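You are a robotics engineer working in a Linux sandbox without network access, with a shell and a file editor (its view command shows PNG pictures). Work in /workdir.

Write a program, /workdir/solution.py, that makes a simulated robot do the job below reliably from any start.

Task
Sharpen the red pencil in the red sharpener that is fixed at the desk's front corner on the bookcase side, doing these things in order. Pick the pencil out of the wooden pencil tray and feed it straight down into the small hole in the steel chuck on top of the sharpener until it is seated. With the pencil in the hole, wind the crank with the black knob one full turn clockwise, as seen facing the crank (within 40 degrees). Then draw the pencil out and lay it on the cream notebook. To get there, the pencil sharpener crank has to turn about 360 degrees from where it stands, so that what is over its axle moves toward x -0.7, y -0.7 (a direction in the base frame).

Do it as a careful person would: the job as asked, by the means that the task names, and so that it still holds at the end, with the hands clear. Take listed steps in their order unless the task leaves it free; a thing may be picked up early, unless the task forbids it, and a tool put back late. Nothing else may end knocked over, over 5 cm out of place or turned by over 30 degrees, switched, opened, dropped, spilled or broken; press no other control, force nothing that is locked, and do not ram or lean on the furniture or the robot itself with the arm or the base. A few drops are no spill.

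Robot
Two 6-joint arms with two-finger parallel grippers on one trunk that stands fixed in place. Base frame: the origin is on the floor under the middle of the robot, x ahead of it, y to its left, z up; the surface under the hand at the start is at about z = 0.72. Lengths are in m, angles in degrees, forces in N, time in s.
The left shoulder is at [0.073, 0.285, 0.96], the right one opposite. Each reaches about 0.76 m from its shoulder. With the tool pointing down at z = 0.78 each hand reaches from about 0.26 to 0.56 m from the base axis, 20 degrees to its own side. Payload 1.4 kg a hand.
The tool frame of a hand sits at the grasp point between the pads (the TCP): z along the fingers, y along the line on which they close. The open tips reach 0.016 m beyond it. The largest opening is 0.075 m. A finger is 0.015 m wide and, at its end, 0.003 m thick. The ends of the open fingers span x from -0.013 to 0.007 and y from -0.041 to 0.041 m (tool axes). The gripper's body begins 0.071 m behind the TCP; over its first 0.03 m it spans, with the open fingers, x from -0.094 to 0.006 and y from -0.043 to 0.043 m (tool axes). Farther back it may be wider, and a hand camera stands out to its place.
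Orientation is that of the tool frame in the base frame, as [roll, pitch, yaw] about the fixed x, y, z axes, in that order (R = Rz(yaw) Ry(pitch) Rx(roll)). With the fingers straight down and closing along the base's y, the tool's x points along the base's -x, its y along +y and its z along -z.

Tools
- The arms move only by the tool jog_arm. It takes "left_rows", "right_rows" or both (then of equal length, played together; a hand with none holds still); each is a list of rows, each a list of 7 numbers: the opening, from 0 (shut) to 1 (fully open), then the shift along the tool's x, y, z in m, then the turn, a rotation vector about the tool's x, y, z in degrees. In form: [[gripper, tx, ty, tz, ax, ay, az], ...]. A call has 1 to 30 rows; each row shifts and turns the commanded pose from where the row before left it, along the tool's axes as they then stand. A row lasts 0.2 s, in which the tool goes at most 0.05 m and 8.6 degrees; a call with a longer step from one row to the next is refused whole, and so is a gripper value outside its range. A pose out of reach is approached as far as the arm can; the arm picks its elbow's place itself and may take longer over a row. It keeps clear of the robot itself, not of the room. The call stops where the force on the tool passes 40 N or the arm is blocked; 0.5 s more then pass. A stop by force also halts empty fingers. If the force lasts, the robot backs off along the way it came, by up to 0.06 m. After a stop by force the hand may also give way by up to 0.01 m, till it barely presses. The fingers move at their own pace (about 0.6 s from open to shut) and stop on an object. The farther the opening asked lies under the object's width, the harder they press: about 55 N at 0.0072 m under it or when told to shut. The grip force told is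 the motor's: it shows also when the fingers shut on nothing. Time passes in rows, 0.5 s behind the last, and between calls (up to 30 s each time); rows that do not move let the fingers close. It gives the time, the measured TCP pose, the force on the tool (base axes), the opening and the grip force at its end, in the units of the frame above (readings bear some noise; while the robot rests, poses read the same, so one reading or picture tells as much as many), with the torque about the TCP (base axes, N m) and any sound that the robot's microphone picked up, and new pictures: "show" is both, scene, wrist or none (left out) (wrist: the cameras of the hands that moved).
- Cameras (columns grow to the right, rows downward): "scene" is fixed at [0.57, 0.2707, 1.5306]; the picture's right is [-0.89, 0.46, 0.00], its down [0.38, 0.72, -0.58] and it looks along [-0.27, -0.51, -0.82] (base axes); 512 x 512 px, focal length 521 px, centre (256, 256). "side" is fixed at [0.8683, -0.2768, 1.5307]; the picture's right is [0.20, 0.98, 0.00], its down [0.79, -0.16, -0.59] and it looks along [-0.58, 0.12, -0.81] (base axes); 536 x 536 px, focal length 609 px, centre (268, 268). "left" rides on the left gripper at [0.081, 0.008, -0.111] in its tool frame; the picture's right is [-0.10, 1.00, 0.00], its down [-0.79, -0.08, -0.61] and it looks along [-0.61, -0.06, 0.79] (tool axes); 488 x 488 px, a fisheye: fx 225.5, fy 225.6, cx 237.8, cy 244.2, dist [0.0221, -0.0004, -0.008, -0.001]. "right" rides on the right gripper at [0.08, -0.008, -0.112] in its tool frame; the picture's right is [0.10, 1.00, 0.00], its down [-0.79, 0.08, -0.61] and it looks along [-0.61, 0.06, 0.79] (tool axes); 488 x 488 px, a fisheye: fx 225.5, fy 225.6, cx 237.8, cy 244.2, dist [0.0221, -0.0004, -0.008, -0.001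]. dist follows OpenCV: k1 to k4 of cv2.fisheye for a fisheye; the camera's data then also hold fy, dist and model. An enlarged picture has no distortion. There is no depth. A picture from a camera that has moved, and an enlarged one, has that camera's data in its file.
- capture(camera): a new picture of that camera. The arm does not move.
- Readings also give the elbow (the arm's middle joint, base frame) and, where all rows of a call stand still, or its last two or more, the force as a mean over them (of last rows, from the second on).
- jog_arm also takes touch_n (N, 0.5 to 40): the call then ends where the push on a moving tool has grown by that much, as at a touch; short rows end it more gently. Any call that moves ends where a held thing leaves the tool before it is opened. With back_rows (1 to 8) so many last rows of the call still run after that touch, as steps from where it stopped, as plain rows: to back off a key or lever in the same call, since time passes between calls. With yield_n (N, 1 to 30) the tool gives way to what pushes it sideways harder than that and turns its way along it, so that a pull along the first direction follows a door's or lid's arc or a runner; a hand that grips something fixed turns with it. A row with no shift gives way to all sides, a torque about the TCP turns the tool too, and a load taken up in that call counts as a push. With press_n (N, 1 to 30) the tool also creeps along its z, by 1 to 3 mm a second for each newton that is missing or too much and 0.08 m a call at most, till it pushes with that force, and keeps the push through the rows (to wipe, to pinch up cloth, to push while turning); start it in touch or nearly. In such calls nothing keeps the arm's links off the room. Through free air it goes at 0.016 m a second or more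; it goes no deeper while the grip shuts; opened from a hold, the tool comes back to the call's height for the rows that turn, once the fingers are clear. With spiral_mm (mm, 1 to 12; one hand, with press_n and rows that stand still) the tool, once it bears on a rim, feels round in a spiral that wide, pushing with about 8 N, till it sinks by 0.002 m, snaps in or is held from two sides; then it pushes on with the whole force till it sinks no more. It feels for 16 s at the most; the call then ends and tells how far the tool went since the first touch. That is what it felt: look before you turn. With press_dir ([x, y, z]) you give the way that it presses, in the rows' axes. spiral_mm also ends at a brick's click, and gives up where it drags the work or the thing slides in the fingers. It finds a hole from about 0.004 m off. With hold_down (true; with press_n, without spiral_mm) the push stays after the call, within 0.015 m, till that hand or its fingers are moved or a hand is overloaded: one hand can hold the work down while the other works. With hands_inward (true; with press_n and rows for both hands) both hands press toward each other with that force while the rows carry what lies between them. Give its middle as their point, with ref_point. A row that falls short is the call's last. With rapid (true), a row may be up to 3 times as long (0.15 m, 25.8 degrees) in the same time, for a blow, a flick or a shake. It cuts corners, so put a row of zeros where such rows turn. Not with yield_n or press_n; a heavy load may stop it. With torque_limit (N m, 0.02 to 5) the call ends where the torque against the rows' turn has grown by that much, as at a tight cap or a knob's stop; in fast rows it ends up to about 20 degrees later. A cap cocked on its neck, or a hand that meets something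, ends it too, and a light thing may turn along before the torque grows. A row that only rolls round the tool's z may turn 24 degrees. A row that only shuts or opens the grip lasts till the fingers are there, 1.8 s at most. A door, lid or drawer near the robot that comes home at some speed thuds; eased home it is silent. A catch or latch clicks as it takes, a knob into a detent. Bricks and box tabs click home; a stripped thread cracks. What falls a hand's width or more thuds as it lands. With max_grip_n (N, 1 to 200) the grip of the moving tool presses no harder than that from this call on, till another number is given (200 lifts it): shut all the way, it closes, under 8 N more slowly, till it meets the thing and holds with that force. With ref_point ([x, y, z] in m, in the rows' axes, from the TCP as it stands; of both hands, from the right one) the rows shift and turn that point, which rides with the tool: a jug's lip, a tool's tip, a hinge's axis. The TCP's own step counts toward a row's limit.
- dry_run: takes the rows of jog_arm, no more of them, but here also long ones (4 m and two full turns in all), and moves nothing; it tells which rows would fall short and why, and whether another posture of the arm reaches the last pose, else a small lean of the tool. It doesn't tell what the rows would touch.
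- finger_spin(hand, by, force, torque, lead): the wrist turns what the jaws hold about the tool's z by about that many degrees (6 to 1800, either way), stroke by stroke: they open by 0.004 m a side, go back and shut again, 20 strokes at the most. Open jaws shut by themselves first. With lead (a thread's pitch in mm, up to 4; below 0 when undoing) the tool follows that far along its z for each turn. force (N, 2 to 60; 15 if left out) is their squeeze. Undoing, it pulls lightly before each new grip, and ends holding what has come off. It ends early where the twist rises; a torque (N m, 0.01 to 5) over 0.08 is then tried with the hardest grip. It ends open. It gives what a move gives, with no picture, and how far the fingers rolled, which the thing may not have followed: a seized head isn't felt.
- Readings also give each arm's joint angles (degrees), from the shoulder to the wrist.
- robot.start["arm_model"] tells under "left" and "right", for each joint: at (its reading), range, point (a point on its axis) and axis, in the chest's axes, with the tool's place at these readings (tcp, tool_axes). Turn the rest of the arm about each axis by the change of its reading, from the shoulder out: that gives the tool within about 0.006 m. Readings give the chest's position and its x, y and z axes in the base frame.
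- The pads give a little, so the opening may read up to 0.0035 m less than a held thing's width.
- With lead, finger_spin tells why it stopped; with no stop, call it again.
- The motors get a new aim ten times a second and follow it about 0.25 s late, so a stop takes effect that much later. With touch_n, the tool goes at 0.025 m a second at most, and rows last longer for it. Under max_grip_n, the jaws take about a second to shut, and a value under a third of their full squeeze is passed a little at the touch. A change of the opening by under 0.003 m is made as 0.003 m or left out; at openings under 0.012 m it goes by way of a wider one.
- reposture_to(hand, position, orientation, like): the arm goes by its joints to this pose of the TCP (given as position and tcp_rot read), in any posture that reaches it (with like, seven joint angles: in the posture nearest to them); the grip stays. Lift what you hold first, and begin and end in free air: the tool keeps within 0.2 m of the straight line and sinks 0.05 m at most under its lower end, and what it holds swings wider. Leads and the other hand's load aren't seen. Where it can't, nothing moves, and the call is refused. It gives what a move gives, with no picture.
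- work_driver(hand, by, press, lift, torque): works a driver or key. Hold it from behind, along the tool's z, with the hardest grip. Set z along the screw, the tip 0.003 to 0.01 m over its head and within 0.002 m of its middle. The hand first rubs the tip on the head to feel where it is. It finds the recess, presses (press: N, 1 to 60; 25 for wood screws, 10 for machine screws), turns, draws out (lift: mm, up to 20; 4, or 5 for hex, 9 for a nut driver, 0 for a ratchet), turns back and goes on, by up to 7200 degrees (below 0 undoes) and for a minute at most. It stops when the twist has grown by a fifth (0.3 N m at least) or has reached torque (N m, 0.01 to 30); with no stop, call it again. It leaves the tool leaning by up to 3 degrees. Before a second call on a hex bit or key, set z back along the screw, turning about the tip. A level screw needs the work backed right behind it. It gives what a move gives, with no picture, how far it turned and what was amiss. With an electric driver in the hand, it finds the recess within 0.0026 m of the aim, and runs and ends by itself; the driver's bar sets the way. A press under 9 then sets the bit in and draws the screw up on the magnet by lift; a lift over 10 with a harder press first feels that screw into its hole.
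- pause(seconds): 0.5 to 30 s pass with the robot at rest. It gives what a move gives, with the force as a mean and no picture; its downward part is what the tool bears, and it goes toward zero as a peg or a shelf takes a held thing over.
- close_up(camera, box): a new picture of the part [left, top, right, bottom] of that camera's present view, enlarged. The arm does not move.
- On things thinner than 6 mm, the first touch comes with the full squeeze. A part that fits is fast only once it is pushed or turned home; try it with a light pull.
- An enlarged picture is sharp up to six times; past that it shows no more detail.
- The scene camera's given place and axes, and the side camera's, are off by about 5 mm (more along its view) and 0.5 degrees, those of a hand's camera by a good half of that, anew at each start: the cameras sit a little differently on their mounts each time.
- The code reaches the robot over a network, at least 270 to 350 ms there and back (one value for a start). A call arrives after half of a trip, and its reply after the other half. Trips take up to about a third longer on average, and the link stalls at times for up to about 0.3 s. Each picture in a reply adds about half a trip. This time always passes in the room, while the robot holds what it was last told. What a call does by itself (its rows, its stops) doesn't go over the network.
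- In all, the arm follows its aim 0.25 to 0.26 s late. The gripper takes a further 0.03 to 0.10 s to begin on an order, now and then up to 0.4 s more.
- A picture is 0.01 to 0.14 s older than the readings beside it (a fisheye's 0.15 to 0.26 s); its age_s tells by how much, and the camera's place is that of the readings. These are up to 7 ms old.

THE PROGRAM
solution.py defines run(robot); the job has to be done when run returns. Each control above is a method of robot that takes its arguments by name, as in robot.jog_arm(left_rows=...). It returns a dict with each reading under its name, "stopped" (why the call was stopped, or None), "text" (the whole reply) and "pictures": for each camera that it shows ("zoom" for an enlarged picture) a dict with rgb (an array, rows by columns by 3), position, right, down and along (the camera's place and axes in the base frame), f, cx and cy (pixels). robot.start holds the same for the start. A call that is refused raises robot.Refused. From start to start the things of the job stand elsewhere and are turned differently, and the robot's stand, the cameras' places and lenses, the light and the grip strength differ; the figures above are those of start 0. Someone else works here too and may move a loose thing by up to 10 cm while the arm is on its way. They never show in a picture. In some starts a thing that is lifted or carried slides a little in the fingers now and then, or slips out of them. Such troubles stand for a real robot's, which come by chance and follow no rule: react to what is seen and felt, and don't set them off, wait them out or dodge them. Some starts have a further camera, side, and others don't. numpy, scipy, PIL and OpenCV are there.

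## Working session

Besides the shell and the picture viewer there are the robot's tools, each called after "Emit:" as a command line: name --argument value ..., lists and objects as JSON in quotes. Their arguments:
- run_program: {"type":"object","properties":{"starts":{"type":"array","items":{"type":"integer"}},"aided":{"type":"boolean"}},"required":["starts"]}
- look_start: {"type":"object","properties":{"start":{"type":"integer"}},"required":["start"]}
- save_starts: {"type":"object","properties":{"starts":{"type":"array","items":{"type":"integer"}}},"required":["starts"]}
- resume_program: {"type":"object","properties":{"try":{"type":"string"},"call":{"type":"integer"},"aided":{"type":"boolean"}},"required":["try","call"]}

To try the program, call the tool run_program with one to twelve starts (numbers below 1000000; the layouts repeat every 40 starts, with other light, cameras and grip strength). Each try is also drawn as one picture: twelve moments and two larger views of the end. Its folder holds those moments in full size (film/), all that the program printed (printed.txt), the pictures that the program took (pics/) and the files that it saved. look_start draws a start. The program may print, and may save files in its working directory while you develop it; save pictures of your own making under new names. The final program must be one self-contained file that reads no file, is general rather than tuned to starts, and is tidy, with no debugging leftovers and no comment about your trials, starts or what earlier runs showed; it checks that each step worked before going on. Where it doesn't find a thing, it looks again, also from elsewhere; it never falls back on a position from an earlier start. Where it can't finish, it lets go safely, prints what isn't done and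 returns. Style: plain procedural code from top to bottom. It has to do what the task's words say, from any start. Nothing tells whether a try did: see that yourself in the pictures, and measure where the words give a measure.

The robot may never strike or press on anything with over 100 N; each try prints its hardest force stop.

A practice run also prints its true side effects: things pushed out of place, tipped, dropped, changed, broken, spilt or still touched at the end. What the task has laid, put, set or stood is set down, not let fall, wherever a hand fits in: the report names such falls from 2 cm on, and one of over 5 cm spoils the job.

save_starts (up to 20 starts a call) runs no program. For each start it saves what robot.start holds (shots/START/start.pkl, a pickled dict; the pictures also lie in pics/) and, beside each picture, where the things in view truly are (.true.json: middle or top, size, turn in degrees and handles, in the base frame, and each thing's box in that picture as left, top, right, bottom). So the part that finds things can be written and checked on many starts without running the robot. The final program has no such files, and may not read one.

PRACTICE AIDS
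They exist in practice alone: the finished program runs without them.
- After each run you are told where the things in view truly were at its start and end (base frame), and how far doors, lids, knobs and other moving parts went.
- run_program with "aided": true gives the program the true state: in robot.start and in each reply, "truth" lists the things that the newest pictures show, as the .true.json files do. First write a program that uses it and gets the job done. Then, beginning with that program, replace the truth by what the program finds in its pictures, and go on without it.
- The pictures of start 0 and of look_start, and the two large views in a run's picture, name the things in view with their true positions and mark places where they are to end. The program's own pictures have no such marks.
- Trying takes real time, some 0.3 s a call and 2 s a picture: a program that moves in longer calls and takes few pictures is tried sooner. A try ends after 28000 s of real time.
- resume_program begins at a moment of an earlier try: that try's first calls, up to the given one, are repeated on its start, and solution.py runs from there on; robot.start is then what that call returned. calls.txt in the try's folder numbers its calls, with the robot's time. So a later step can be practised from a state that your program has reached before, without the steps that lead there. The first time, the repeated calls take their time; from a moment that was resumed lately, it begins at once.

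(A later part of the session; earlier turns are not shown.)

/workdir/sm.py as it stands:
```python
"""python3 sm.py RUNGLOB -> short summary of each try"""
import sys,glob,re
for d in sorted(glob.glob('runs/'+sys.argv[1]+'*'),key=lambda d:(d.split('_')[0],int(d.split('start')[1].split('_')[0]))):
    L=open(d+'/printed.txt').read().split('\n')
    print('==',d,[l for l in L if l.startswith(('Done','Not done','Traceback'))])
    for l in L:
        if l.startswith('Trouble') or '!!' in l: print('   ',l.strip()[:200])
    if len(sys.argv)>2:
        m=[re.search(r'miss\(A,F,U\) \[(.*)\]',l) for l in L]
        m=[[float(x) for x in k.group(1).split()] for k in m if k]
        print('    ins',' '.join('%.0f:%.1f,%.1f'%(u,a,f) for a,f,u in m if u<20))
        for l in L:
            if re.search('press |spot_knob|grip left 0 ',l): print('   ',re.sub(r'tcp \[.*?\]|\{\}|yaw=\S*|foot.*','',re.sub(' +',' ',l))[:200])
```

Emit:
run_program --starts '[17,19,20,21,22,23]' --aided true

```text
start 17: the program ran to its end; ended at 298 s after 248 calls; force stops 0; side effects: none; picture: runs/022_start17/film.png
truly, at the start (base frame, m): pencil middle [0.642, -0.271, 0.728], turned -135.0 degrees; sharpener hole top [0.587, 0.035, 0.802], turned -135.0 degrees; pencil sharpener crank middle [0.52, 0.067, 0.786], turned to 0.0 degrees (shut 0.0, open 360.0); stamp book middle [0.54, -0.157, 0.726], turned 129.0 degrees; music box lid middle [0.298, -0.468, 0.796], turned to -0.0 degrees (shut 0.0, open 100.0); alarm clock hour button middle [0.19, -0.552, 0.782], slid to -0.0 (shut 0.0, open 0.002); alarm clock minute button middle [0.162, -0.57, 0.782], slid to -0.0 (shut 0.0, open 0.002); music box crank middle [0.237, -0.427, 0.758], turned to 0.1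 degrees (shut 0.0, open 360.0); alarm switch middle [0.128, -0.592, 0.787], slid to 0.0 (shut 0.0, open 0.016); music box middle [0.3, -0.47, 0.755], turned -135.0 degrees; alarm clock middle [0.152, -0.576, 0.75], turned -147.0 degrees; snake plant middle [0.29, -0.686, 0.97], turned 45.0 degrees; coin purse middle [0.343, -0.301, 0.733]; receipt drawer middle [0.196, -0.496, 0.626], slid to 0.0 (shut 0.0, open 0.296); desk calendar middle [0.556, -0.455, 0.785], turned -135.0 degrees; shavings drawer middle [0.575, 0.047, 0.74], slid to 0.0 (shut 0.0, open 0.051)
truly, at the end (base frame, m): pencil middle [0.553, -0.163, 0.736], turned 159.0 degrees; sharpener hole top [0.587, 0.035, 0.802], turned -135.0 degrees; pencil sharpener crank middle [0.52, 0.067, 0.782], turned to 368.8 degrees (shut 0.0, open 360.0); stamp book middle [0.54, -0.157, 0.726], turned 130.0 degrees; pencil middle [0.628, -0.256, 0.728], turned -135.0 degrees; pencil tray middle [0.641, -0.272, 0.726], turned 45.0 degrees; shavings drawer middle [0.575, 0.047, 0.74], slid to 0.0 (shut 0.0, open 0.051); pencil middle [0.656, -0.285, 0.728], turned -135.0 degrees; letter drawer middle [0.508, -0.182, 0.624], slid to 0.0 (shut 0.0, open 0.296); coin purse middle [0.343, -0.301, 0.733]; guide book middle [0.795, -0.216, 0.815], turned -135.0 degrees; desk calendar middle [0.556, -0.455, 0.785], turned -135.0 degrees; guide book middle [0.817, -0.195, 0.815], turned -135.0 degrees; guide book middle [0.838, -0.173, 0.815], turned -135.0 degrees; music box lid middle [0.298, -0.468, 0.796], turned to -0.0 degrees (shut 0.0, open 100.0); music box middle [0.3, -0.47, 0.755], turned -135.0 degrees
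truly, parts that move: pencil sharpener crank turns from 0 (shut) to 360 (open) degrees: 0 at the start, 0 to 368.8 on the way, 368.8 at the end; music box lid turns from 0 (shut) to 100 (open) degrees: -0 at the start, -0 to -0 on the way, -0 at the end; alarm clock hour button slides from 0 (shut) to 2 (open) mm: -0 at the start, -0 to -0 on the way, -0 at the end; alarm clock minute button slides from 0 (shut) to 2 (open) mm: -0 at the start, -0 to -0 on the way, -0 at the end; music box crank turns from 0 (shut) to 360 (open) degrees: 0.1 at the start, 0.1 to 0.1 on the way, 0.1 at the end; alarm switch slides from 0 (shut) to 16 (open) mm: 0 at the start, 0 to 0 on the way, 0 at the end; receipt drawer slides from 0 (shut) to 296 (open) mm: 0 at the start, 0 to 0 on the way, 0 at the end; shavings drawer slides from 0 (shut) to 51 (open) mm: 0 at the start, 0 to 0 on the way, 0 at the end
1558,0.7275] [-0.3584,-0.9336,0.]) score 0.90 | centre=[0.553, -0.163, 0.736] yaw=159.0 tilt=90 foot_top_z=[0.73, 0.741]
 296.4  trace_shaft right [[0.535,-0.2209,0.7275],[0.5898,-0.0802,0.7275]] score 0.90 | centre=[0.553, -0.163, 0.736] yaw=159.0 tilt=90 foot_top_z=[0.73, 0.741]
 296.4  cone_contrast 0.2179 
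 296.4  cone_contrast 0.06005 
Done: the pencil is sharpened and lies on the notebook.
....................................................................................................................................................................................................................................................................................................................................................................................................................................................................................................................................................................................................................................................................................................................................................................................................................................................................................................................................................................................................................................................................................................................................................................................................................................................................................................................................................................................................................................................................................................................................................................................................................................................................................................................................................................................................................................................................................................................................................................................................................................................................................................................................................................................

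start 19: the program ran to its end; ended at 286 s after 236 calls; force stops 0; side effects: none; picture: runs/022_start19/film.png
truly, at the start (base frame, m): pencil middle [0.632, -0.319, 0.728], turned -135.0 degrees; sharpener hole top [0.587, 0.035, 0.802], turned -135.0 degrees; pencil sharpener crank middle [0.52, 0.067, 0.786], turned to 0.0 degrees (shut 0.0, open 360.0); stamp book middle [0.481, -0.231, 0.726], turned 86.0 degrees; music box lid middle [0.298, -0.468, 0.796], turned to -0.0 degrees (shut 0.0, open 100.0); alarm clock hour button middle [0.19, -0.552, 0.782], slid to -0.0 (shut 0.0, open 0.002); alarm clock minute button middle [0.162, -0.57, 0.782], slid to -0.0 (shut 0.0, open 0.002); music box crank middle [0.237, -0.427, 0.758], turned to 0.1 degrees (shut 0.0, open 360.0); alarm switch middle [0.128, -0.592, 0.787], slid to 0.0 (shut 0.0, open 0.016); music box middle [0.3, -0.47, 0.755], turned -135.0 degrees; alarm clock middle [0.152, -0.576, 0.75], turned -147.0 degrees; snake plant middle [0.29, -0.686, 0.97], turned 45.0 degrees; coin purse middle [0.343, -0.301, 0.733]; receipt drawer middle [0.196, -0.496, 0.626], slid to 0.0 (shut 0.0, open 0.296); desk calendar middle [0.546, -0.504, 0.785], turned -135.0 degrees; shavings drawer middle [0.575, 0.047, 0.74], slid to 0.0 (shut 0.0, open 0.051)
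truly, at the end (base frame, m): pencil middle [0.476, -0.233, 0.736], turned -158.0 degrees; sharpener hole top [0.587, 0.035, 0.802], turned -135.0 degrees; pencil sharpener crank middle [0.52, 0.067, 0.783], turned to 366.0 degrees (shut 0.0, open 360.0); stamp book middle [0.481, -0.231, 0.726], turned 86.0 degrees; shavings drawer middle [0.575, 0.047, 0.74], slid to 0.0 (shut 0.0, open 0.051); pencil middle [0.622, -0.307, 0.728], turned -134.0 degrees; coin purse middle [0.343, -0.301, 0.733]; pencil tray middle [0.635, -0.322, 0.726], turned 47.0 degrees; pencil middle [0.652, -0.335, 0.728], turned -133.0 degrees; letter drawer middle [0.508, -0.182, 0.624], slid to 0.0 (shut 0.0, open 0.296); guide book middle [0.795, -0.216, 0.815], turned -135.0 degrees; desk calendar middle [0.546, -0.504, 0.785], turned -135.0 degrees; guide book middle [0.817, -0.195, 0.815], turned -135.0 degrees; music box lid middle [0.298, -0.468, 0.796], turned to -0.0 degrees (shut 0.0, open 100.0); guide book middle [0.838, -0.173, 0.815], turned -135.0 degrees; music box middle [0.3, -0.47, 0.755], turned -135.0 degrees
truly, parts that move: pencil sharpener crank turns from 0 (shut) to 360 (open) degrees: 0 at the start, 0 to 366 on the way, 366 at the end; music box lid turns from 0 (shut) to 100 (open) degrees: -0 at the start, -0 to -0 on the way, -0 at the end; alarm clock hour button slides from 0 (shut) to 2 (open) mm: -0 at the start, -0 to -0 on the way, -0 at the end; alarm clock minute button slides from 0 (shut) to 2 (open) mm: -0 at the start, -0 to -0 on the way, -0 at the end; music box crank turns from 0 (shut) to 360 (open) degrees: 0.1 at the start, 0.1 to 0.1 on the way, 0.1 at the end; alarm switch slides from 0 (shut) to 16 (open) mm: 0 at the start, 0 to 0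 on the way, 0 at the end; receipt drawer slides from 0 (shut) to 296 (open) mm: 0 at the start, 0 to 0 on the way, 0 at the end; shavings drawer slides from 0 (shut) to 51 (open) mm: 0 at the start, 0 to 0 on the way, 0 at the end
,0.7275] [-0.9336,-0.3584,0.]) score 0.90 | centre=[0.476, -0.233, 0.736] yaw=-158.0 tilt=90 foot_top_z=[0.732, 0.739]
 284.3  trace_shaft right [[0.4174,-0.2496,0.7275],[0.5555,-0.1948,0.7275]] score 0.90 | centre=[0.476, -0.233, 0.736] yaw=-158.0 tilt=90 foot_top_z=[0.732, 0.739]
 284.3  cone_contrast 0.1186 
 284.3  cone_contrast 0.1834 
Done: the pencil is sharpened and lies on the notebook.
.........................................................................................................................................................................................................................................................................................................................................................................................................................................................................................................................................................................................................................................................................................................................................................................................................................................................................................................................................................................................................................................................................................................................................................................................................................................................................................................................................................................................................................................................................................................................................................................................................................................................................................................................................................................................................................................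...........................................................................................................................................................................................................................................................................................................................................

start 20: the program ran to its end; ended at 284 s after 217 calls; force stops 0; side effects: none; picture: runs/022_start20/film.png
truly, at the start (base frame, m): pencil middle [0.552, -0.309, 0.728], turned -135.0 degrees; sharpener hole top [0.516, 0.035, 0.802], turned -135.0 degrees; pencil sharpener crank middle [0.449, 0.067, 0.786], turned to 0.0 degrees (shut 0.0, open 360.0); stamp book middle [0.439, -0.196, 0.726], turned -43.0 degrees; music box lid middle [0.228, -0.468, 0.796], turned to -0.0 degrees (shut 0.0, open 100.0); alarm clock hour button middle [0.119, -0.552, 0.782], slid to -0.0 (shut 0.0, open 0.002); music box crank middle [0.166, -0.427, 0.758], turned to 0.1 degrees (shut 0.0, open 360.0); music box middle [0.23, -0.47, 0.755], turned -135.0 degrees; alarm clock minute button middle [0.091, -0.57, 0.782], slid to -0.0 (shut 0.0, open 0.002); snake plant middle [0.219, -0.686, 0.97], turned 45.0 degrees; alarm switch middle [0.058, -0.592, 0.787], slid to 0.0 (shut 0.0, open 0.016); alarm clock middle [0.081, -0.576, 0.75], turned -147.0 degrees; desk calendar middle [0.466, -0.494, 0.785], turned -135.0 degrees; shavings drawer middle [0.504, 0.047, 0.74], slid to 0.0 (shut 0.0, open 0.051); coin purse middle [0.272, -0.301, 0.733]; receipt drawer middle [0.125, -0.496, 0.626], slid to 0.0 (shut 0.0, open 0.296)
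truly, at the end (base frame, m): pencil middle [0.44, -0.203, 0.736], turned -12.0 degrees; sharpener hole top [0.516, 0.035, 0.802], turned -135.0 degrees; pencil sharpener crank middle [0.449, 0.067, 0.787], turned to 357.2 degrees (shut 0.0, open 360.0); stamp book middle [0.442, -0.196, 0.726], turned -44.0 degrees; shavings drawer middle [0.504, 0.047, 0.74], slid to 0.0 (shut 0.0, open 0.051); pencil middle [0.538, -0.295, 0.728], turned -135.0 degrees; pencil tray middle [0.551, -0.31, 0.726], turned 45.0 degrees; pencil middle [0.566, -0.324, 0.728], turned -135.0 degrees; coin purse middle [0.272, -0.301, 0.733]; letter drawer middle [0.437, -0.182, 0.624], slid to 0.0 (shut 0.0, open 0.296); guide book middle [0.725, -0.216, 0.815], turned -135.0 degrees; guide book middle [0.746, -0.195, 0.815], turned -135.0 degrees; guide book middle [0.767, -0.173, 0.815], turned -135.0 degrees; desk calendar middle [0.466, -0.494, 0.785], turned -135.0 degrees; music box lid middle [0.228, -0.468, 0.796], turned to -0.0 degrees (shut 0.0, open 100.0); music box middle [0.23, -0.47, 0.755], turned -135.0 degrees
truly, parts that move: pencil sharpener crank turns from 0 (shut) to 360 (open) degrees: 0 at the start, 0 to 357.8 on the way, 357.2 at the end; music box lid turns from 0 (shut) to 100 (open) degrees: -0 at the start, -0 to -0 on the way, -0 at the end; alarm clock hour button slides from 0 (shut) to 2 (open) mm: -0 at the start, -0 to -0 on the way, -0 at the end; music box crank turns from 0 (shut) to 360 (open) degrees: 0.1 at the start, 0.1 to 0.1 on the way, 0.1 at the end; alarm clock minute button slides from 0 (shut) to 2 (open) mm: -0 at the start, -0 to -0 on the way, -0 at the end; alarm switch slides from 0 (shut) to 16 (open) mm: 0 at the start, 0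 to 0 on the way, 0 at the end; shavings drawer slides from 0 (shut) to 51 (open) mm: 0 at the start, 0 to 0 on the way, 0 at the end; receipt drawer slides from 0 (shut) to 296 (open) mm: 0 at the start, 0 to 0 on the way, 0 at the end
1988,0.7275] [-0.225,-0.9744,0.]) score 0.97 | centre=[0.44, -0.203, 0.736] yaw=-12.0 tilt=90 foot_top_z=[0.73, 0.741]
 282.5  trace_shaft right [[0.4256,-0.2682,0.7275],[0.4569,-0.1225,0.7275]] score 0.97 | centre=[0.44, -0.203, 0.736] yaw=-12.0 tilt=90 foot_top_z=[0.73, 0.741]
 282.5  cone_contrast 0.2549 
 282.5  cone_contrast -0.006846 
Done: the pencil is sharpened and lies on the notebook.
....................................................................................................................................................................................................................................................................................................................................................................................................................................................................................................................................................................................................................................................................................................................................................................................................................................................................................................................................................................................................................................................................................................................................................................................................................................................................................................................................................................................................................................................................................................................................................................................................................................................................................................................................................................................................................................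................................................................................................................................................................................................................................................................................................................................................

start 21: the program ran to its end; ended at 267 s after 225 calls; force stops 0; side effects: none; picture: runs/022_start21/film.png
truly, at the start (base frame, m): pencil middle [0.607, -0.305, 0.728], turned -135.0 degrees; sharpener hole top [0.552, 0.0, 0.802], turned -135.0 degrees; pencil sharpener crank middle [0.484, 0.031, 0.786], turned to 0.0 degrees (shut 0.0, open 360.0); stamp book middle [0.484, -0.221, 0.726], turned 6.0 degrees; music box lid middle [0.263, -0.504, 0.796], turned to -0.0 degrees (shut 0.0, open 100.0); music box crank middle [0.201, -0.463, 0.758], turned to 0.1 degrees (shut 0.0, open 360.0); alarm clock hour button middle [0.154, -0.587, 0.782], slid to -0.0 (shut 0.0, open 0.002); music box middle [0.265, -0.506, 0.755], turned -135.0 degrees; alarm clock minute button middle [0.127, -0.605, 0.782], slid to -0.0 (shut 0.0, open 0.002); alarm switch middle [0.093, -0.627, 0.787], slid to 0.0 (shut 0.0, open 0.016); alarm clock middle [0.117, -0.612, 0.75], turned -147.0 degrees; snake plant middle [0.254, -0.721, 0.97], turned 45.0 degrees; coin purse middle [0.308, -0.336, 0.733]; desk calendar middle [0.521, -0.49, 0.785], turned -135.0 degrees; receipt drawer middle [0.161, -0.531, 0.626], slid to 0.0 (shut 0.0, open 0.296); shavings drawer middle [0.54, 0.012, 0.74], slid to 0.0 (shut 0.0, open 0.051)
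truly, at the end (base frame, m): pencil middle [0.495, -0.23, 0.736], turned 33.0 degrees; sharpener hole top [0.552, 0.0, 0.802], turned -135.0 degrees; pencil sharpener crank middle [0.484, 0.031, 0.788], turned to 356.2 degrees (shut 0.0, open 360.0); stamp book middle [0.487, -0.219, 0.726], turned 5.0 degrees; shavings drawer middle [0.54, 0.012, 0.74], slid to 0.0 (shut 0.0, open 0.051); pencil middle [0.593, -0.291, 0.728], turned -135.0 degrees; pencil tray middle [0.606, -0.306, 0.726], turned 45.0 degrees; pencil middle [0.621, -0.319, 0.728], turned -135.0 degrees; guide book middle [0.76, -0.251, 0.815], turned -135.0 degrees; letter drawer middle [0.472, -0.218, 0.624], slid to 0.0 (shut 0.0, open 0.296); coin purse middle [0.308, -0.336, 0.733]; guide book middle [0.781, -0.23, 0.815], turned -135.0 degrees; desk calendar middle [0.521, -0.49, 0.785], turned -135.0 degrees; guide book middle [0.803, -0.209, 0.815], turned -135.0 degrees; music box lid middle [0.263, -0.504, 0.796], turned to -0.0 degrees (shut 0.0, open 100.0); music box middle [0.265, -0.506, 0.755], turned -135.0 degrees
truly, parts that move: pencil sharpener crank turns from 0 (shut) to 360 (open) degrees: 0 at the start, 0 to 356.2 on the way, 356.2 at the end; music box lid turns from 0 (shut) to 100 (open) degrees: -0 at the start, -0 to -0 on the way, -0 at the end; music box crank turns from 0 (shut) to 360 (open) degrees: 0.1 at the start, 0.1 to 0.1 on the way, 0.1 at the end; alarm clock hour button slides from 0 (shut) to 2 (open) mm: -0 at the start, -0 to -0 on the way, -0 at the end; alarm clock minute button slides from 0 (shut) to 2 (open) mm: -0 at the start, -0 to -0 on the way, -0 at the end; alarm switch slides from 0 (shut) to 16 (open) mm: 0 at the start, 0 to 0 on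 the way, 0 at the end; receipt drawer slides from 0 (shut) to 296 (open) mm: 0 at the start, 0 to 0 on the way, 0 at the end; shavings drawer slides from 0 (shut) to 51 (open) mm: 0 at the start, 0 to 0 on the way, 0 at the end
,-0.2173,0.7275] [0.5446,-0.8387,0.]) score 0.94 | centre=[0.495, -0.23, 0.736] yaw=33.0 tilt=90 foot_top_z=[0.73, 0.741]
 265.3  trace_shaft right [[0.5359,-0.2802,0.7275],[0.4538,-0.1559,0.7275]] score 0.94 | centre=[0.495, -0.23, 0.736] yaw=33.0 tilt=90 foot_top_z=[0.73, 0.741]
 265.3  cone_contrast 0.5294 
 265.3  cone_contrast 0.00166 
Done: the pencil is sharpened and lies on the notebook.
............................................................................................................................................................................................................................................................................................................................................................................................................................................................................................................................................................................................................................................................................................................................................................................................................................................................................................................................................................................................................................................................................................................................................................................................................................................................................................................................................................................................................................................................................................................................................................................................................................................................................................................................................................................................................................................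........................................................................................................................................................................................................................................................................................................................................

start 22: the program ran to its end; ended at 262 s after 229 calls; force stops 0; side effects: none; picture: runs/022_start22/film.png
truly, at the start (base frame, m): pencil middle [0.557, -0.385, 0.728], turned -135.0 degrees; sharpener hole top [0.516, -0.035, 0.802], turned -135.0 degrees; pencil sharpener crank middle [0.449, -0.004, 0.786], turned to 0.0 degrees (shut 0.0, open 360.0); stamp book middle [0.428, -0.301, 0.726], turned -38.0 degrees; music box lid middle [0.228, -0.539, 0.796], turned to -0.0 degrees (shut 0.0, open 100.0); alarm clock hour button middle [0.119, -0.622, 0.782], slid to -0.0 (shut 0.0, open 0.002); music box crank middle [0.166, -0.498, 0.758], turned to 0.1 degrees (shut 0.0, open 360.0); alarm clock minute button middle [0.091, -0.64, 0.782], slid to -0.0 (shut 0.0, open 0.002); music box middle [0.23, -0.541, 0.755], turned -135.0 degrees; alarm switch middle [0.058, -0.662, 0.787], slid to 0.0 (shut 0.0, open 0.016); alarm clock middle [0.081, -0.647, 0.75], turned -147.0 degrees; snake plant middle [0.219, -0.757, 0.97], turned 45.0 degrees; coin purse middle [0.272, -0.371, 0.733]; shavings drawer middle [0.504, -0.024, 0.74], slid to 0.0 (shut 0.0, open 0.051); desk calendar middle [0.471, -0.57, 0.785], turned -135.0 degrees; receipt drawer middle [0.126, -0.567, 0.626], slid to 0.0 (shut 0.0, open 0.296)
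truly, at the end (base frame, m): pencil middle [0.433, -0.306, 0.736], turned -96.0 degrees; sharpener hole top [0.516, -0.035, 0.802], turned -135.0 degrees; pencil sharpener crank middle [0.449, -0.004, 0.782], turned to 369.6 degrees (shut 0.0, open 360.0); stamp book middle [0.427, -0.301, 0.726], turned -38.0 degrees; shavings drawer middle [0.504, -0.024, 0.74], slid to 0.0 (shut 0.0, open 0.051); pencil middle [0.543, -0.371, 0.728], turned -135.0 degrees; pencil tray middle [0.557, -0.387, 0.726], turned 45.0 degrees; pencil middle [0.572, -0.4, 0.728], turned -135.0 degrees; coin purse middle [0.272, -0.371, 0.733]; letter drawer middle [0.437, -0.253, 0.624], slid to 0.0 (shut 0.0, open 0.296); guide book middle [0.725, -0.286, 0.815], turned -135.0 degrees; desk calendar middle [0.471, -0.57, 0.785], turned -135.0 degrees; guide book middle [0.746, -0.265, 0.815], turned -135.0 degrees; guide book middle [0.767, -0.244, 0.815], turned -135.0 degrees; music box lid middle [0.228, -0.539, 0.796], turned to -0.0 degrees (shut 0.0, open 100.0); music box middle [0.23, -0.541, 0.755], turned -135.0 degrees
truly, parts that move: pencil sharpener crank turns from 0 (shut) to 360 (open) degrees: 0 at the start, 0 to 369.6 on the way, 369.6 at the end; music box lid turns from 0 (shut) to 100 (open) degrees: -0 at the start, -0 to -0 on the way, -0 at the end; alarm clock hour button slides from 0 (shut) to 2 (open) mm: -0 at the start, -0 to -0 on the way, -0 at the end; music box crank turns from 0 (shut) to 360 (open) degrees: 0.1 at the start, 0.1 to 0.1 on the way, 0.1 at the end; alarm clock minute button slides from 0 (shut) to 2 (open) mm: -0 at the start, -0 to -0 on the way, -0 at the end; alarm switch slides from 0 (shut) to 16 (open) mm: 0 at the start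, 0 to 0 on the way, 0 at the end; shavings drawer slides from 0 (shut) to 51 (open) mm: 0 at the start, 0 to 0 on the way, 0 at the end; receipt drawer slides from 0 (shut) to 296 (open) mm: 0 at the start, 0 to 0 on the way, 0 at the end
72,0.7275] [-0.1219,-0.9925,0.]) score 0.96 | centre=[0.433, -0.306, 0.736] yaw=-96.0 tilt=90 foot_top_z=[0.732, 0.739]
 260.3  trace_shaft right [[0.4304,-0.3725,0.7275],[0.4468,-0.2234,0.7275]] score 0.96 | centre=[0.433, -0.306, 0.736] yaw=-96.0 tilt=90 foot_top_z=[0.732, 0.739]
 260.3  cone_contrast 0.2696 
 260.3  cone_contrast 0.2831 
Done: the pencil is sharpened and lies on the notebook.
.................................................................................................................................................................................................................................................................................................................................................................................................................................................................................................................................................................................................................................................................................................................................................................................................................................................................................................................................................................................................................................................................................................................................................................................................................................................................................................................................................................................................................................................................................................................................................................................................................................................................................................................................................................................................................................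...................................................................................................................................................................................................................................................................................................................................................

start 23: the program ran to its end; ended at 262 s after 216 calls; force stops 0; side effects: none; picture: runs/022_start23/film.png
truly, at the start (base frame, m): pencil middle [0.577, -0.264, 0.728], turned -135.0 degrees; sharpener hole top [0.516, 0.035, 0.802], turned -135.0 degrees; pencil sharpener crank middle [0.449, 0.067, 0.786], turned to 0.0 degrees (shut 0.0, open 360.0); stamp book middle [0.436, -0.204, 0.726], turned -87.0 degrees; coin purse middle [0.272, -0.301, 0.733]; music box lid middle [0.228, -0.468, 0.796], turned to -0.0 degrees (shut 0.0, open 100.0); shavings drawer middle [0.504, 0.047, 0.74], slid to 0.0 (shut 0.0, open 0.051); music box crank middle [0.166, -0.427, 0.758], turned to 0.1 degrees (shut 0.0, open 360.0); desk calendar middle [0.491, -0.449, 0.785], turned -135.0 degrees; music box middle [0.23, -0.47, 0.755], turned -135.0 degrees; pencil middle [0.563, -0.25, 0.728], turned -135.0 degrees; pencil tray middle [0.576, -0.265, 0.726], turned 45.0 degrees; pencil middle [0.591, -0.278, 0.728], turned -135.0 degrees; letter drawer middle [0.437, -0.182, 0.624], slid to 0.0 (shut 0.0, open 0.296); alarm clock hour button middle [0.119, -0.552, 0.782], slid to -0.0 (shut 0.0, open 0.002)
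truly, at the end (base frame, m): pencil middle [0.439, -0.207, 0.736], turned -149.0 degrees; sharpener hole top [0.516, 0.035, 0.802], turned -135.0 degrees; pencil sharpener crank middle [0.449, 0.067, 0.783], turned to 367.2 degrees (shut 0.0, open 360.0); stamp book middle [0.435, -0.202, 0.726], turned -87.0 degrees; shavings drawer middle [0.504, 0.047, 0.74], slid to 0.0 (shut 0.0, open 0.051); pencil middle [0.563, -0.25, 0.728], turned -135.0 degrees; pencil tray middle [0.576, -0.265, 0.726], turned 45.0 degrees; pencil middle [0.592, -0.278, 0.728], turned -135.0 degrees; coin purse middle [0.272, -0.301, 0.733]; letter drawer middle [0.437, -0.182, 0.624], slid to 0.0 (shut 0.0, open 0.296); guide book middle [0.725, -0.216, 0.815], turned -135.0 degrees; desk calendar middle [0.491, -0.449, 0.785], turned -135.0 degrees; guide book middle [0.746, -0.195, 0.815], turned -135.0 degrees; guide book middle [0.767, -0.173, 0.815], turned -135.0 degrees; music box lid middle [0.228, -0.468, 0.796], turned to -0.0 degrees (shut 0.0, open 100.0); music box middle [0.23, -0.47, 0.755], turned -135.0 degrees
truly, parts that move: pencil sharpener crank turns from 0 (shut) to 360 (open) degrees: 0 at the start, 0 to 367.2 on the way, 367.2 at the end; music box lid turns from 0 (shut) to 100 (open) degrees: -0 at the start, -0 to -0 on the way, -0 at the end; shavings drawer slides from 0 (shut) to 51 (open) mm: 0 at the start, 0 to 0 on the way, 0 at the end; music box crank turns from 0 (shut) to 360 (open) degrees: 0.1 at the start, 0.1 to 0.1 on the way, 0.1 at the end; letter drawer slides from 0 (shut) to 296 (open) mm: 0 at the start, 0 to 0 on the way, 0 at the end; alarm clock hour button slides from 0 (shut) to 2 (open) mm: -0 at the start, -0 to -0 on the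 way, -0 at the end; music box drum turns from 0 (shut) to 360 (open) degrees: -0 at the start, -0 to -0 on the way, -0 at the end
7,0.7275] [-0.8572,-0.515,0.]) score 0.94 | centre=[0.439, -0.207, 0.736] yaw=-149.0 tilt=90 foot_top_z=[0.732, 0.739]
 260.2  trace_shaft right [[0.3853,-0.239,0.7275],[0.5143,-0.1615,0.7275]] score 0.94 | centre=[0.439, -0.207, 0.736] yaw=-149.0 tilt=90 foot_top_z=[0.732, 0.739]
 260.2  cone_contrast 0.1733 
 260.2  cone_contrast 0.05376 
Done: the pencil is sharpened and lies on the notebook.
..............................................................................................................................................................................................................................................................................................................................................................................................................................................................................................................................................................................................................................................................................................................................................................................................................................................................................................................................................................................................................................................................................................................................................................................................................................................................................................................................................................................................................................................................................................................................................................................................................................................................................................................................................................................................................................................................................................................................................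......................................................................................................................................................................................................................................
```

```bash
cd /workdir && python3 sm.py 022 v; grep -h "find_neighbour\|take_pencil" runs/022*/printed.txt | cut -c1-220
```

```text
== runs/022_start17 ['Done: the pencil is sharpened and lies on the notebook.']
    265.7    !! None right hand out of reach, approached as far as the arm can: row 7 (row 7: joint 4 at its end (1 is at the shoulder); short by 0.005 m and 3.0 degrees)
    266.7    !! None right hand out of reach, approached as far as the arm can: row 1 (row 1: joint 4 at its end (1 is at the shoulder); short by 0.005 m and 2.0 degrees)
    267.8    !! None right hand out of reach, approached as far as the arm can: row 1 (row 1: joint 4 at its end (1 is at the shoulder); short by 0.004 m and 2.0 degrees)
    268.9    !! None right hand out of reach, approached as far as the arm can: row 1 (row 1: joint 4 at its end (1 is at the shoulder); short by 0.009 m and 5.0 degrees)
    Trouble with laying the pencil on the notebook: the right hand does not get to its place.
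    272.7    !! None right hand out of reach, approached as far as the arm can: row 2 (row 2: joint 4 at its end (1 is at the shoulder); short by 0.011 m and 0.0 degrees)
    273.9    !! None right hand out of reach, approached as far as the arm can: row 2 (row 2: joint 4 at its end (1 is at the shoulder); short by 0.01 m and 0.0 degrees)
    Trouble with getting clear: the right hand does not get to its place.
    ins 19:0.0,-0.0 16:-0.5,0.3 13:-0.1,0.0 11:0.1,1.1 7:-0.1,2.2 3:0.6,1.0 -0:-0.0,2.1 -5:0.1,1.5 -7:-0.4,0.1 -7:-1.3,-2.0 -12:-0.6,-1.9 -18:0.4,0.5 -19:0.5,0.4 -21:0.8,0.5 -21:0.1,-0.0 -23:-0.0,0.1
     44.1 press right (3 2)   tip [0.6284,-0.2875,0.724] F [-7.0, 0.3, 5.3] held | centre=[0.642, -0.271, 0.728]  tilt=90 
     70.3 grip left 0 0.0061 57.1 [-2.1, 0.5, 0.8]
     124.3 press left (5 3)   tip [0.6097,0.0157,0.9019] F [0.9, 0.3, 5.1] held ([0.5956,0.0319,0.7976] [0.0009,-0.0038,-1.]) | centre=[0.59, 0.034, 0.88]  tilt=2 
     136.1 spot_knob (9.066 [0.5069,0.0687,0.7805]) 0.0
     148.1 grip left 0 0.0274 12.8 [-1.1, 1.5, 1.7]
     186.3 spot_knob (-172.9 [0.5594,0.1164,0.7875]) 191.6
     196.8 grip left 0 0.0274 12.3 [0.1, 0.9, 1.2]
     235.1 spot_knob (16.87 [0.5079,0.069,0.7754]) 368.8
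     288.3 press right (3 4)   tip [0.5571,-0.1412,0.7325] F [-11.3, -5.4, 7.2] held ([0.5205,-0.2255,0.7424] [-0.387,-0.922,-0.0141]) | centre=[0.547, -0.16, 0.746]  tilt=89 
== runs/022_start19 ['Done: the pencil is sharpened and lies on the notebook.']
    ins 19:0.6,0.6 16:0.3,1.1 13:0.3,-0.0 10:0.3,-0.4 6:-0.8,1.3 6:2.3,-1.7 -0:-1.2,1.0 -4:1.0,0.5 -7:-0.4,1.7 -6:-1.2,-0.5 -10:0.0,0.7 -12:0.9,-0.4 -15:-1.2,-0.1 -19:0.9,1.4 -23:0.1,1.2
     36.0 press right (3 2)   tip [0.6206,-0.3355,0.7271] F [-8.4, -0.5, 6.2] held | centre=[0.633, -0.319, 0.728]  tilt=90 
     62.3 grip left 0 0.007 54.6 [-1.5, 1.1, 0.4]
     117.2 press left (5 3)   tip [0.5992,0.0325,0.8948] F [1.0, 1.0, 6.0] held ([0.5892,0.0472,0.797] [-0.0003,-0.0098,-1.]) | centre=[0.588, 0.035, 0.881]  tilt=0 
     128.9 spot_knob (6.696 [0.5094,0.0736,0.774]) 0.0
     140.6 grip left 0 0.0274 11.5 [-0.1, 0.6, 1.3]
     179.2 spot_knob (-174.5 [0.5611,0.1207,0.7788]) 189.7
     196.9 grip left 0 0.0274 12.2 [0.3, 1.4, 0.5]
     237.0 spot_knob (10.38 [0.5111,0.0717,0.7694]) 366.0
     275.5 press right (3 4)   tip [0.4976,-0.2197,0.7309] F [-1.8, -0.4, 5.7] held ([0.4119,-0.2559,0.7418] [-0.921,-0.3896,-0.0031]) | centre=[0.475, -0.231, 0.746]  tilt=90 
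== runs/022_start20 ['Done: the pencil is sharpened and lies on the notebook.']
    227.9      !! None left hand out of reach, approached as far as the arm can: row 1 (row 1: the arm can't take that pose from this posture; short by 0.0 m and 4.0 degrees)
    229.4      !! None left hand out of reach, approached as far as the arm can: row 3 (row 3: joint 4 at its end (1 is at the shoulder); short by 0.017 m and 1.0 degrees)
    ins 18:0.1,1.2 15:-0.2,-0.4 14:-0.6,-0.3 10:0.4,0.4 7:0.4,0.3 2:0.2,0.5 1:-0.0,0.6 -2:-0.0,-0.3 -6:0.6,0.5 -8:-0.8,0.3 -11:0.5,0.4 -14:-0.5,-0.1 -18:0.4,1.3 -21:0.3,1.0 -23:-0.3,0.2
     37.0 press right (3 2)   tip [0.5312,-0.3285,0.7236] F [-5.8, 0.5, 6.1] held | centre=[0.552, -0.309, 0.728]  tilt=90 
     60.5 grip left 0 0.0057 56.1 [-1.1, 1.4, 1.5]
     114.3 press left (5 3)   tip [0.5336,0.017,0.9127] F [-1.3, 1.3, 3.6] held ([0.5264,0.0278,0.7996] [0.007,0.0045,-1.]) | centre=[0.519, 0.033, 0.88]  tilt=3 
     127.5 spot_knob (0.1659 [0.4357,0.0635,0.7868]) 0.0
     138.2 grip left 0 0.0319 16.1 [-1.8, 2.6, 1.7]
     182.1 spot_knob (-176.8 [0.4886,0.1149,0.788]) 180.6
     192.7 grip left 0 0.0316 12.4 [-1.2, 1.1, 0.3]
     237.5 spot_knob (-3.155 [0.4349,0.0656,0.7908]) 357.2
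     273.9 press right (3 4)   tip [0.4408,-0.184,0.7302] F [-2.2, -1.7, 5.7] held ([0.4175,-0.2757,0.7416] [-0.2558,-0.9667,0.0013]) | centre=[0.44, -0.203, 0.746]  tilt=90 
== runs/022_start21 ['Done: the pencil is sharpened and lies on the notebook.']
    ins 18:-0.6,0.1 15:-0.2,0.2 13:-0.2,0.6 12:-0.4,0.2 9:-0.3,0.7 6:0.2,0.8 7:-0.1,-0.4 4:-0.2,0.1 3:-0.5,-0.7 -2:-0.3,1.9 -2:0.4,-0.7 -4:0.8,-0.3 -8:0.6,1.1 -8:-1.1,-0.0 -11:0.4,-0.1 -13:0.1,-0.1 -16:-0.0,-0.4 -20:0.6,1.2 -22:0.1,0.5
     32.3 press right (3 2)   tip [0.5943,-0.326,0.7293] F [-6.2, 1.1, 5.7] held | centre=[0.607, -0.305, 0.728]  tilt=90 
     52.0 grip left 0 0.0066 51.8 [-3.7, 2.3, 2.0]
     114.6 press left (5 3)   tip [0.5592,-0.0093,0.909] F [-1.7, 0.0, 5.3] held ([0.5557,-0.0033,0.7996] [0.0399,-0.0269,-0.9988]) | centre=[0.553, -0.002, 0.881]  tilt=1 
     125.4 spot_knob (1.814 [0.4623,0.0337,0.7873]) 0.0
     136.4 grip left 0 0.0273 11.1 [-2.4, 1.4, 2.3]
     174.6 spot_knob (-165.4 [0.5125,0.084,0.7972]) 195.0
     184.4 grip left 0 0.0273 12.3 [-0.6, 0.4, 1.6]
     220.8 spot_knob (-5.053 [0.4642,0.0317,0.7896]) 356.2
     255.8 press right (3 4)   tip [0.4811,-0.2028,0.7333] F [-2.0, -1.2, 6.8] held ([0.5353,-0.2797,0.7422] [0.6076,-0.7942,0.0036]) | centre=[0.494, -0.229, 0.747]  tilt=96 
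== runs/022_start22 ['Done: the pencil is sharpened and lies on the notebook.']
    ins 18:-0.3,0.7 14:-0.8,1.8 12:0.2,-0.0 8:-0.4,1.0 5:0.1,-0.2 4:0.5,-0.1 -1:0.3,0.8 -3:0.0,0.1 -5:0.6,-0.2 -8:-0.7,0.5 -12:-0.1,0.6 -14:0.5,-0.2 -18:0.1,1.2 -21:-0.5,0.6 -24:-0.7,-0.4
     38.8 press right (3 2)   tip [0.5376,-0.4003,0.7188] F [-5.5, 0.9, 5.1] held | centre=[0.557, -0.385, 0.728]  tilt=90 
     61.7 grip left 0 0.0059 59.4 [0.7, 0.5, 2.4]
     109.1 press left (5 3)   tip [0.5315,-0.0537,0.9155] F [-0.8, 0.9, 4.6] held ([0.5222,-0.0456,0.7981] [0.0062,-0.0104,-0.9999]) | centre=[0.517, -0.037, 0.881]  tilt=1 
     120.8 spot_knob (8.983 [0.4306,-0.001,0.7904]) 0.0
     132.1 grip left 0 0.0272 12.5 [-1.3, 1.3, 2.5]
     169.2 spot_knob (-171 [0.4831,0.0445,0.7968]) 191.2
     180.5 grip left 0 0.0272 12.1 [-1.4, 0.7, 0.9]
     217.8 spot_knob (12.68 [0.4339,-0.0054,0.7831]) 369.6
     252.2 press right (3 4)   tip [0.4367,-0.2895,0.7315] F [-1.7, 0.6, 6.7] held ([0.4284,-0.3832,0.742] [-0.0474,-0.9989,0.0013]) | centre=[0.433, -0.306, 0.741]  tilt=87 
== runs/022_start23 ['Done: the pencil is sharpened and lies on the notebook.']
    ins 19:-0.0,-0.8 14:0.2,1.7 12:-0.6,-0.2 9:-0.8,-0.2 5:-0.4,1.5 4:-0.3,-0.2 0:-0.6,0.1 -3:0.2,0.4 -5:0.2,1.1 -9:-0.0,0.5 -12:-0.3,-0.5 -15:-0.1,0.5 -18:0.6,0.8 -21:-0.1,0.0 -24:0.1,0.2
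     30.2 press right (3 2)   tip [0.5619,-0.284,0.7205] F [-3.7, 0.3, 5.6] held | centre=[0.577, -0.264, 0.728]  tilt=90 
     52.1 grip left 0 0.0053 60.3 [-1.0, 1.8, 2.1]
     102.9 press left (5 3)   tip [0.5318,0.0141,0.9206] F [0.0, 0.9, 6.1] held ([0.5265,0.0213,0.7986] [0.0031,-0.0005,-1.]) | centre=[0.518, 0.034, 0.881]  tilt=1 
     115.0 spot_knob (-0.7032 [0.4341,0.0619,0.7953]) 0.0
     126.5 grip left 0 0.0323 18.4 [-0.7, 1.1, 1.3]
     167.3 spot_knob (-172.3 [0.4906,0.1089,0.7937]) 179.3
     177.8 grip left 0 0.0314 17.0 [-1.5, 1.0, 1.3]
     217.1 spot_knob (8.187 [0.4332,0.064,0.7915]) 367.2
     252.6 press right (3 4)   tip [0.4565,-0.1981,0.7319] F [-2.5, -1.3, 6.2] held ([0.3756,-0.2472,0.742] [-0.8589,-0.5121,-0.0118]) | centre=[0.439, -0.206, 0.741]  tilt=89 
  14.4    find_neighbour None 
  45.4    take_pencil None held ([0.5946,-0.3238,0.727] [-0.6811,-0.7322,0.]) in tool ([0.0493,0.0012,-0.0117] [0.876,-0.0101,-0.4822]) | centre=[0.646, -0.272, 0.728] yaw=127.0 tilt=90 foot_top_z=[0.724, 0.732]
  70.3    take_pencil None held ([0.4076,-0.2229,0.9141] [-0.7487,-0.6629,-0.0017]) in tool ([0.1018,-0.0002,0.0579] [0.8641,0.0045,0.5033]) | centre=[0.458, -0.164, 0.917] yaw=137.0 tilt=91 foot_top_z=[0.912, 0.922]
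 252.0    take_pencil None held ([0.5926,0.0394,0.8083] [-0.025,0.0225,-0.9994]) in tool ([0.0969,0.0021,0.0054] [0.9994,0.0349,0.0066]) | centre=[0.589, 0.036, 0.881] yaw=44.0 tilt=1 foot_top_z=[0.802, 0.959]
  14.8    find_neighbour None 
  37.3    take_pencil None held ([0.5857,-0.3702,0.7301] [-0.7087,-0.7055,-0.]) in tool ([0.0515,-0.0005,-0.0043] [0.9377,-0.0008,-0.3474]) | centre=[0.634, -0.319, 0.728] yaw=-47.0 tilt=90 foot_top_z=[0.724, 0.731]
  62.3    take_pencil None held ([0.4056,-0.2181,0.9088] [-0.7157,-0.6981,0.0184]) in tool ([0.1013,0.0011,0.0593] [0.8636,0.0047,0.5041]) | centre=[0.454, -0.168, 0.915] yaw=-105.0 tilt=92 foot_top_z=[0.909, 0.922]
 254.4    take_pencil None held ([0.5854,0.0432,0.8256] [0.0221,0.0151,-0.9996]) in tool ([0.0983,-0.0003,0.0076] [0.9996,-0.0036,0.0297]) | centre=[0.587, 0.035, 0.881] yaw=18.0 tilt=0 foot_top_z=[0.802, 0.959]
  15.2    find_neighbour None 
  38.3    take_pencil None held ([0.4976,-0.3618,0.7266] [-0.7111,-0.7031,-0.]) in tool ([0.0498,0.0015,-0.0032] [0.9399,-0.0089,-0.3414]) | centre=[0.554, -0.31, 0.728] yaw=-46.0 tilt=90 foot_top_z=[0.724, 0.731]
  60.5    take_pencil None held ([0.4053,-0.2153,0.9269] [-0.7227,-0.6911,-0.0057]) in tool ([0.103,0.0009,0.0572] [0.8668,0.0052,0.4987]) | centre=[0.461, -0.162, 0.923] yaw=-30.0 tilt=89 foot_top_z=[0.917, 0.928]
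 252.8    take_pencil None held ([0.5165,0.0399,0.8061] [-0.0322,0.0684,-0.9971]) in tool ([0.0997,0.0051,0.0072] [0.9976,0.064,0.026]) | centre=[0.518, 0.034, 0.881] yaw=16.0 tilt=1 foot_top_z=[0.802, 0.959]
  12.7    find_neighbour None 
  33.6    take_pencil None held ([0.5604,-0.3597,0.7323] [-0.709,-0.7052,0.]) in tool ([0.0497,-0.,-0.0036] [0.9397,0.0045,-0.342]) | centre=[0.607, -0.305, 0.728] yaw=-49.0 tilt=90 foot_top_z=[0.724, 0.731]
  52.0    take_pencil None held ([0.3992,-0.2181,0.9241] [-0.7139,-0.7002,0.0015]) in tool ([0.0992,0.0006,0.0611] [0.8558,0.0004,0.5173]) | centre=[0.454, -0.172, 0.916] yaw=-28.0 tilt=89 foot_top_z=[0.912, 0.921]
 235.0    take_pencil None held ([0.5466,0.0086,0.831] [0.1238,0.0122,-0.9922]) in tool ([0.0995,-0.0023,0.0164] [0.9935,-0.0644,0.0943]) | centre=[0.549, 0.001, 0.881] yaw=14.0 tilt=1 foot_top_z=[0.802, 0.959]
  16.0    find_neighbour None 
  40.0    take_pencil None held ([0.5038,-0.4343,0.7218] [-0.705,-0.7093,-0.]) in tool ([0.0488,-0.0012,-0.0036] [0.9366,0.007,-0.3503]) | centre=[0.556, -0.384, 0.728] yaw=137.0 tilt=90 foot_top_z=[0.724, 0.731]
  61.7    take_pencil None held ([0.4107,-0.2132,0.9259] [-0.7031,-0.7099,-0.0413]) in tool ([0.1024,-0.0014,0.0574] [0.8676,0.0011,0.4973]) | centre=[0.462, -0.152, 0.925] yaw=128.0 tilt=89 foot_top_z=[0.919, 0.931]
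 232.7    take_pencil None held ([0.5351,-0.0368,0.7777] [0.0493,-0.0327,-0.9982]) in tool ([0.0992,-0.0014,0.0072] [0.9984,-0.0546,0.0164]) | centre=[0.513, -0.038, 0.881] yaw=45.0 tilt=3 foot_top_z=[0.802, 0.959]
  12.8    find_neighbour None 
  31.4    take_pencil None held ([0.5261,-0.3201,0.7235] [-0.7044,-0.7098,0.]) in tool ([0.0529,-0.0003,-0.0043] [0.9399,-0.0029,-0.3416]) | centre=[0.579, -0.266, 0.728] yaw=136.0 tilt=90 foot_top_z=[0.724, 0.731]
  52.1    take_pencil None held ([0.4017,-0.2167,0.9321] [-0.7313,-0.682,-0.0059]) in tool ([0.1027,0.0003,0.0588] [0.8658,-0.0002,0.5004]) | centre=[0.459, -0.158, 0.924] yaw=122.0 tilt=89 foot_top_z=[0.919, 0.929]
 233.9    take_pencil None held ([0.528,0.037,0.7944] [-0.0129,0.0041,-0.9999]) in tool ([0.0994,0.0001,0.0044] [0.9999,0.0093,-0.0042]) | centre=[0.518, 0.034, 0.881] yaw=16.0 tilt=1 foot_top_z=[0.802, 0.959]
```

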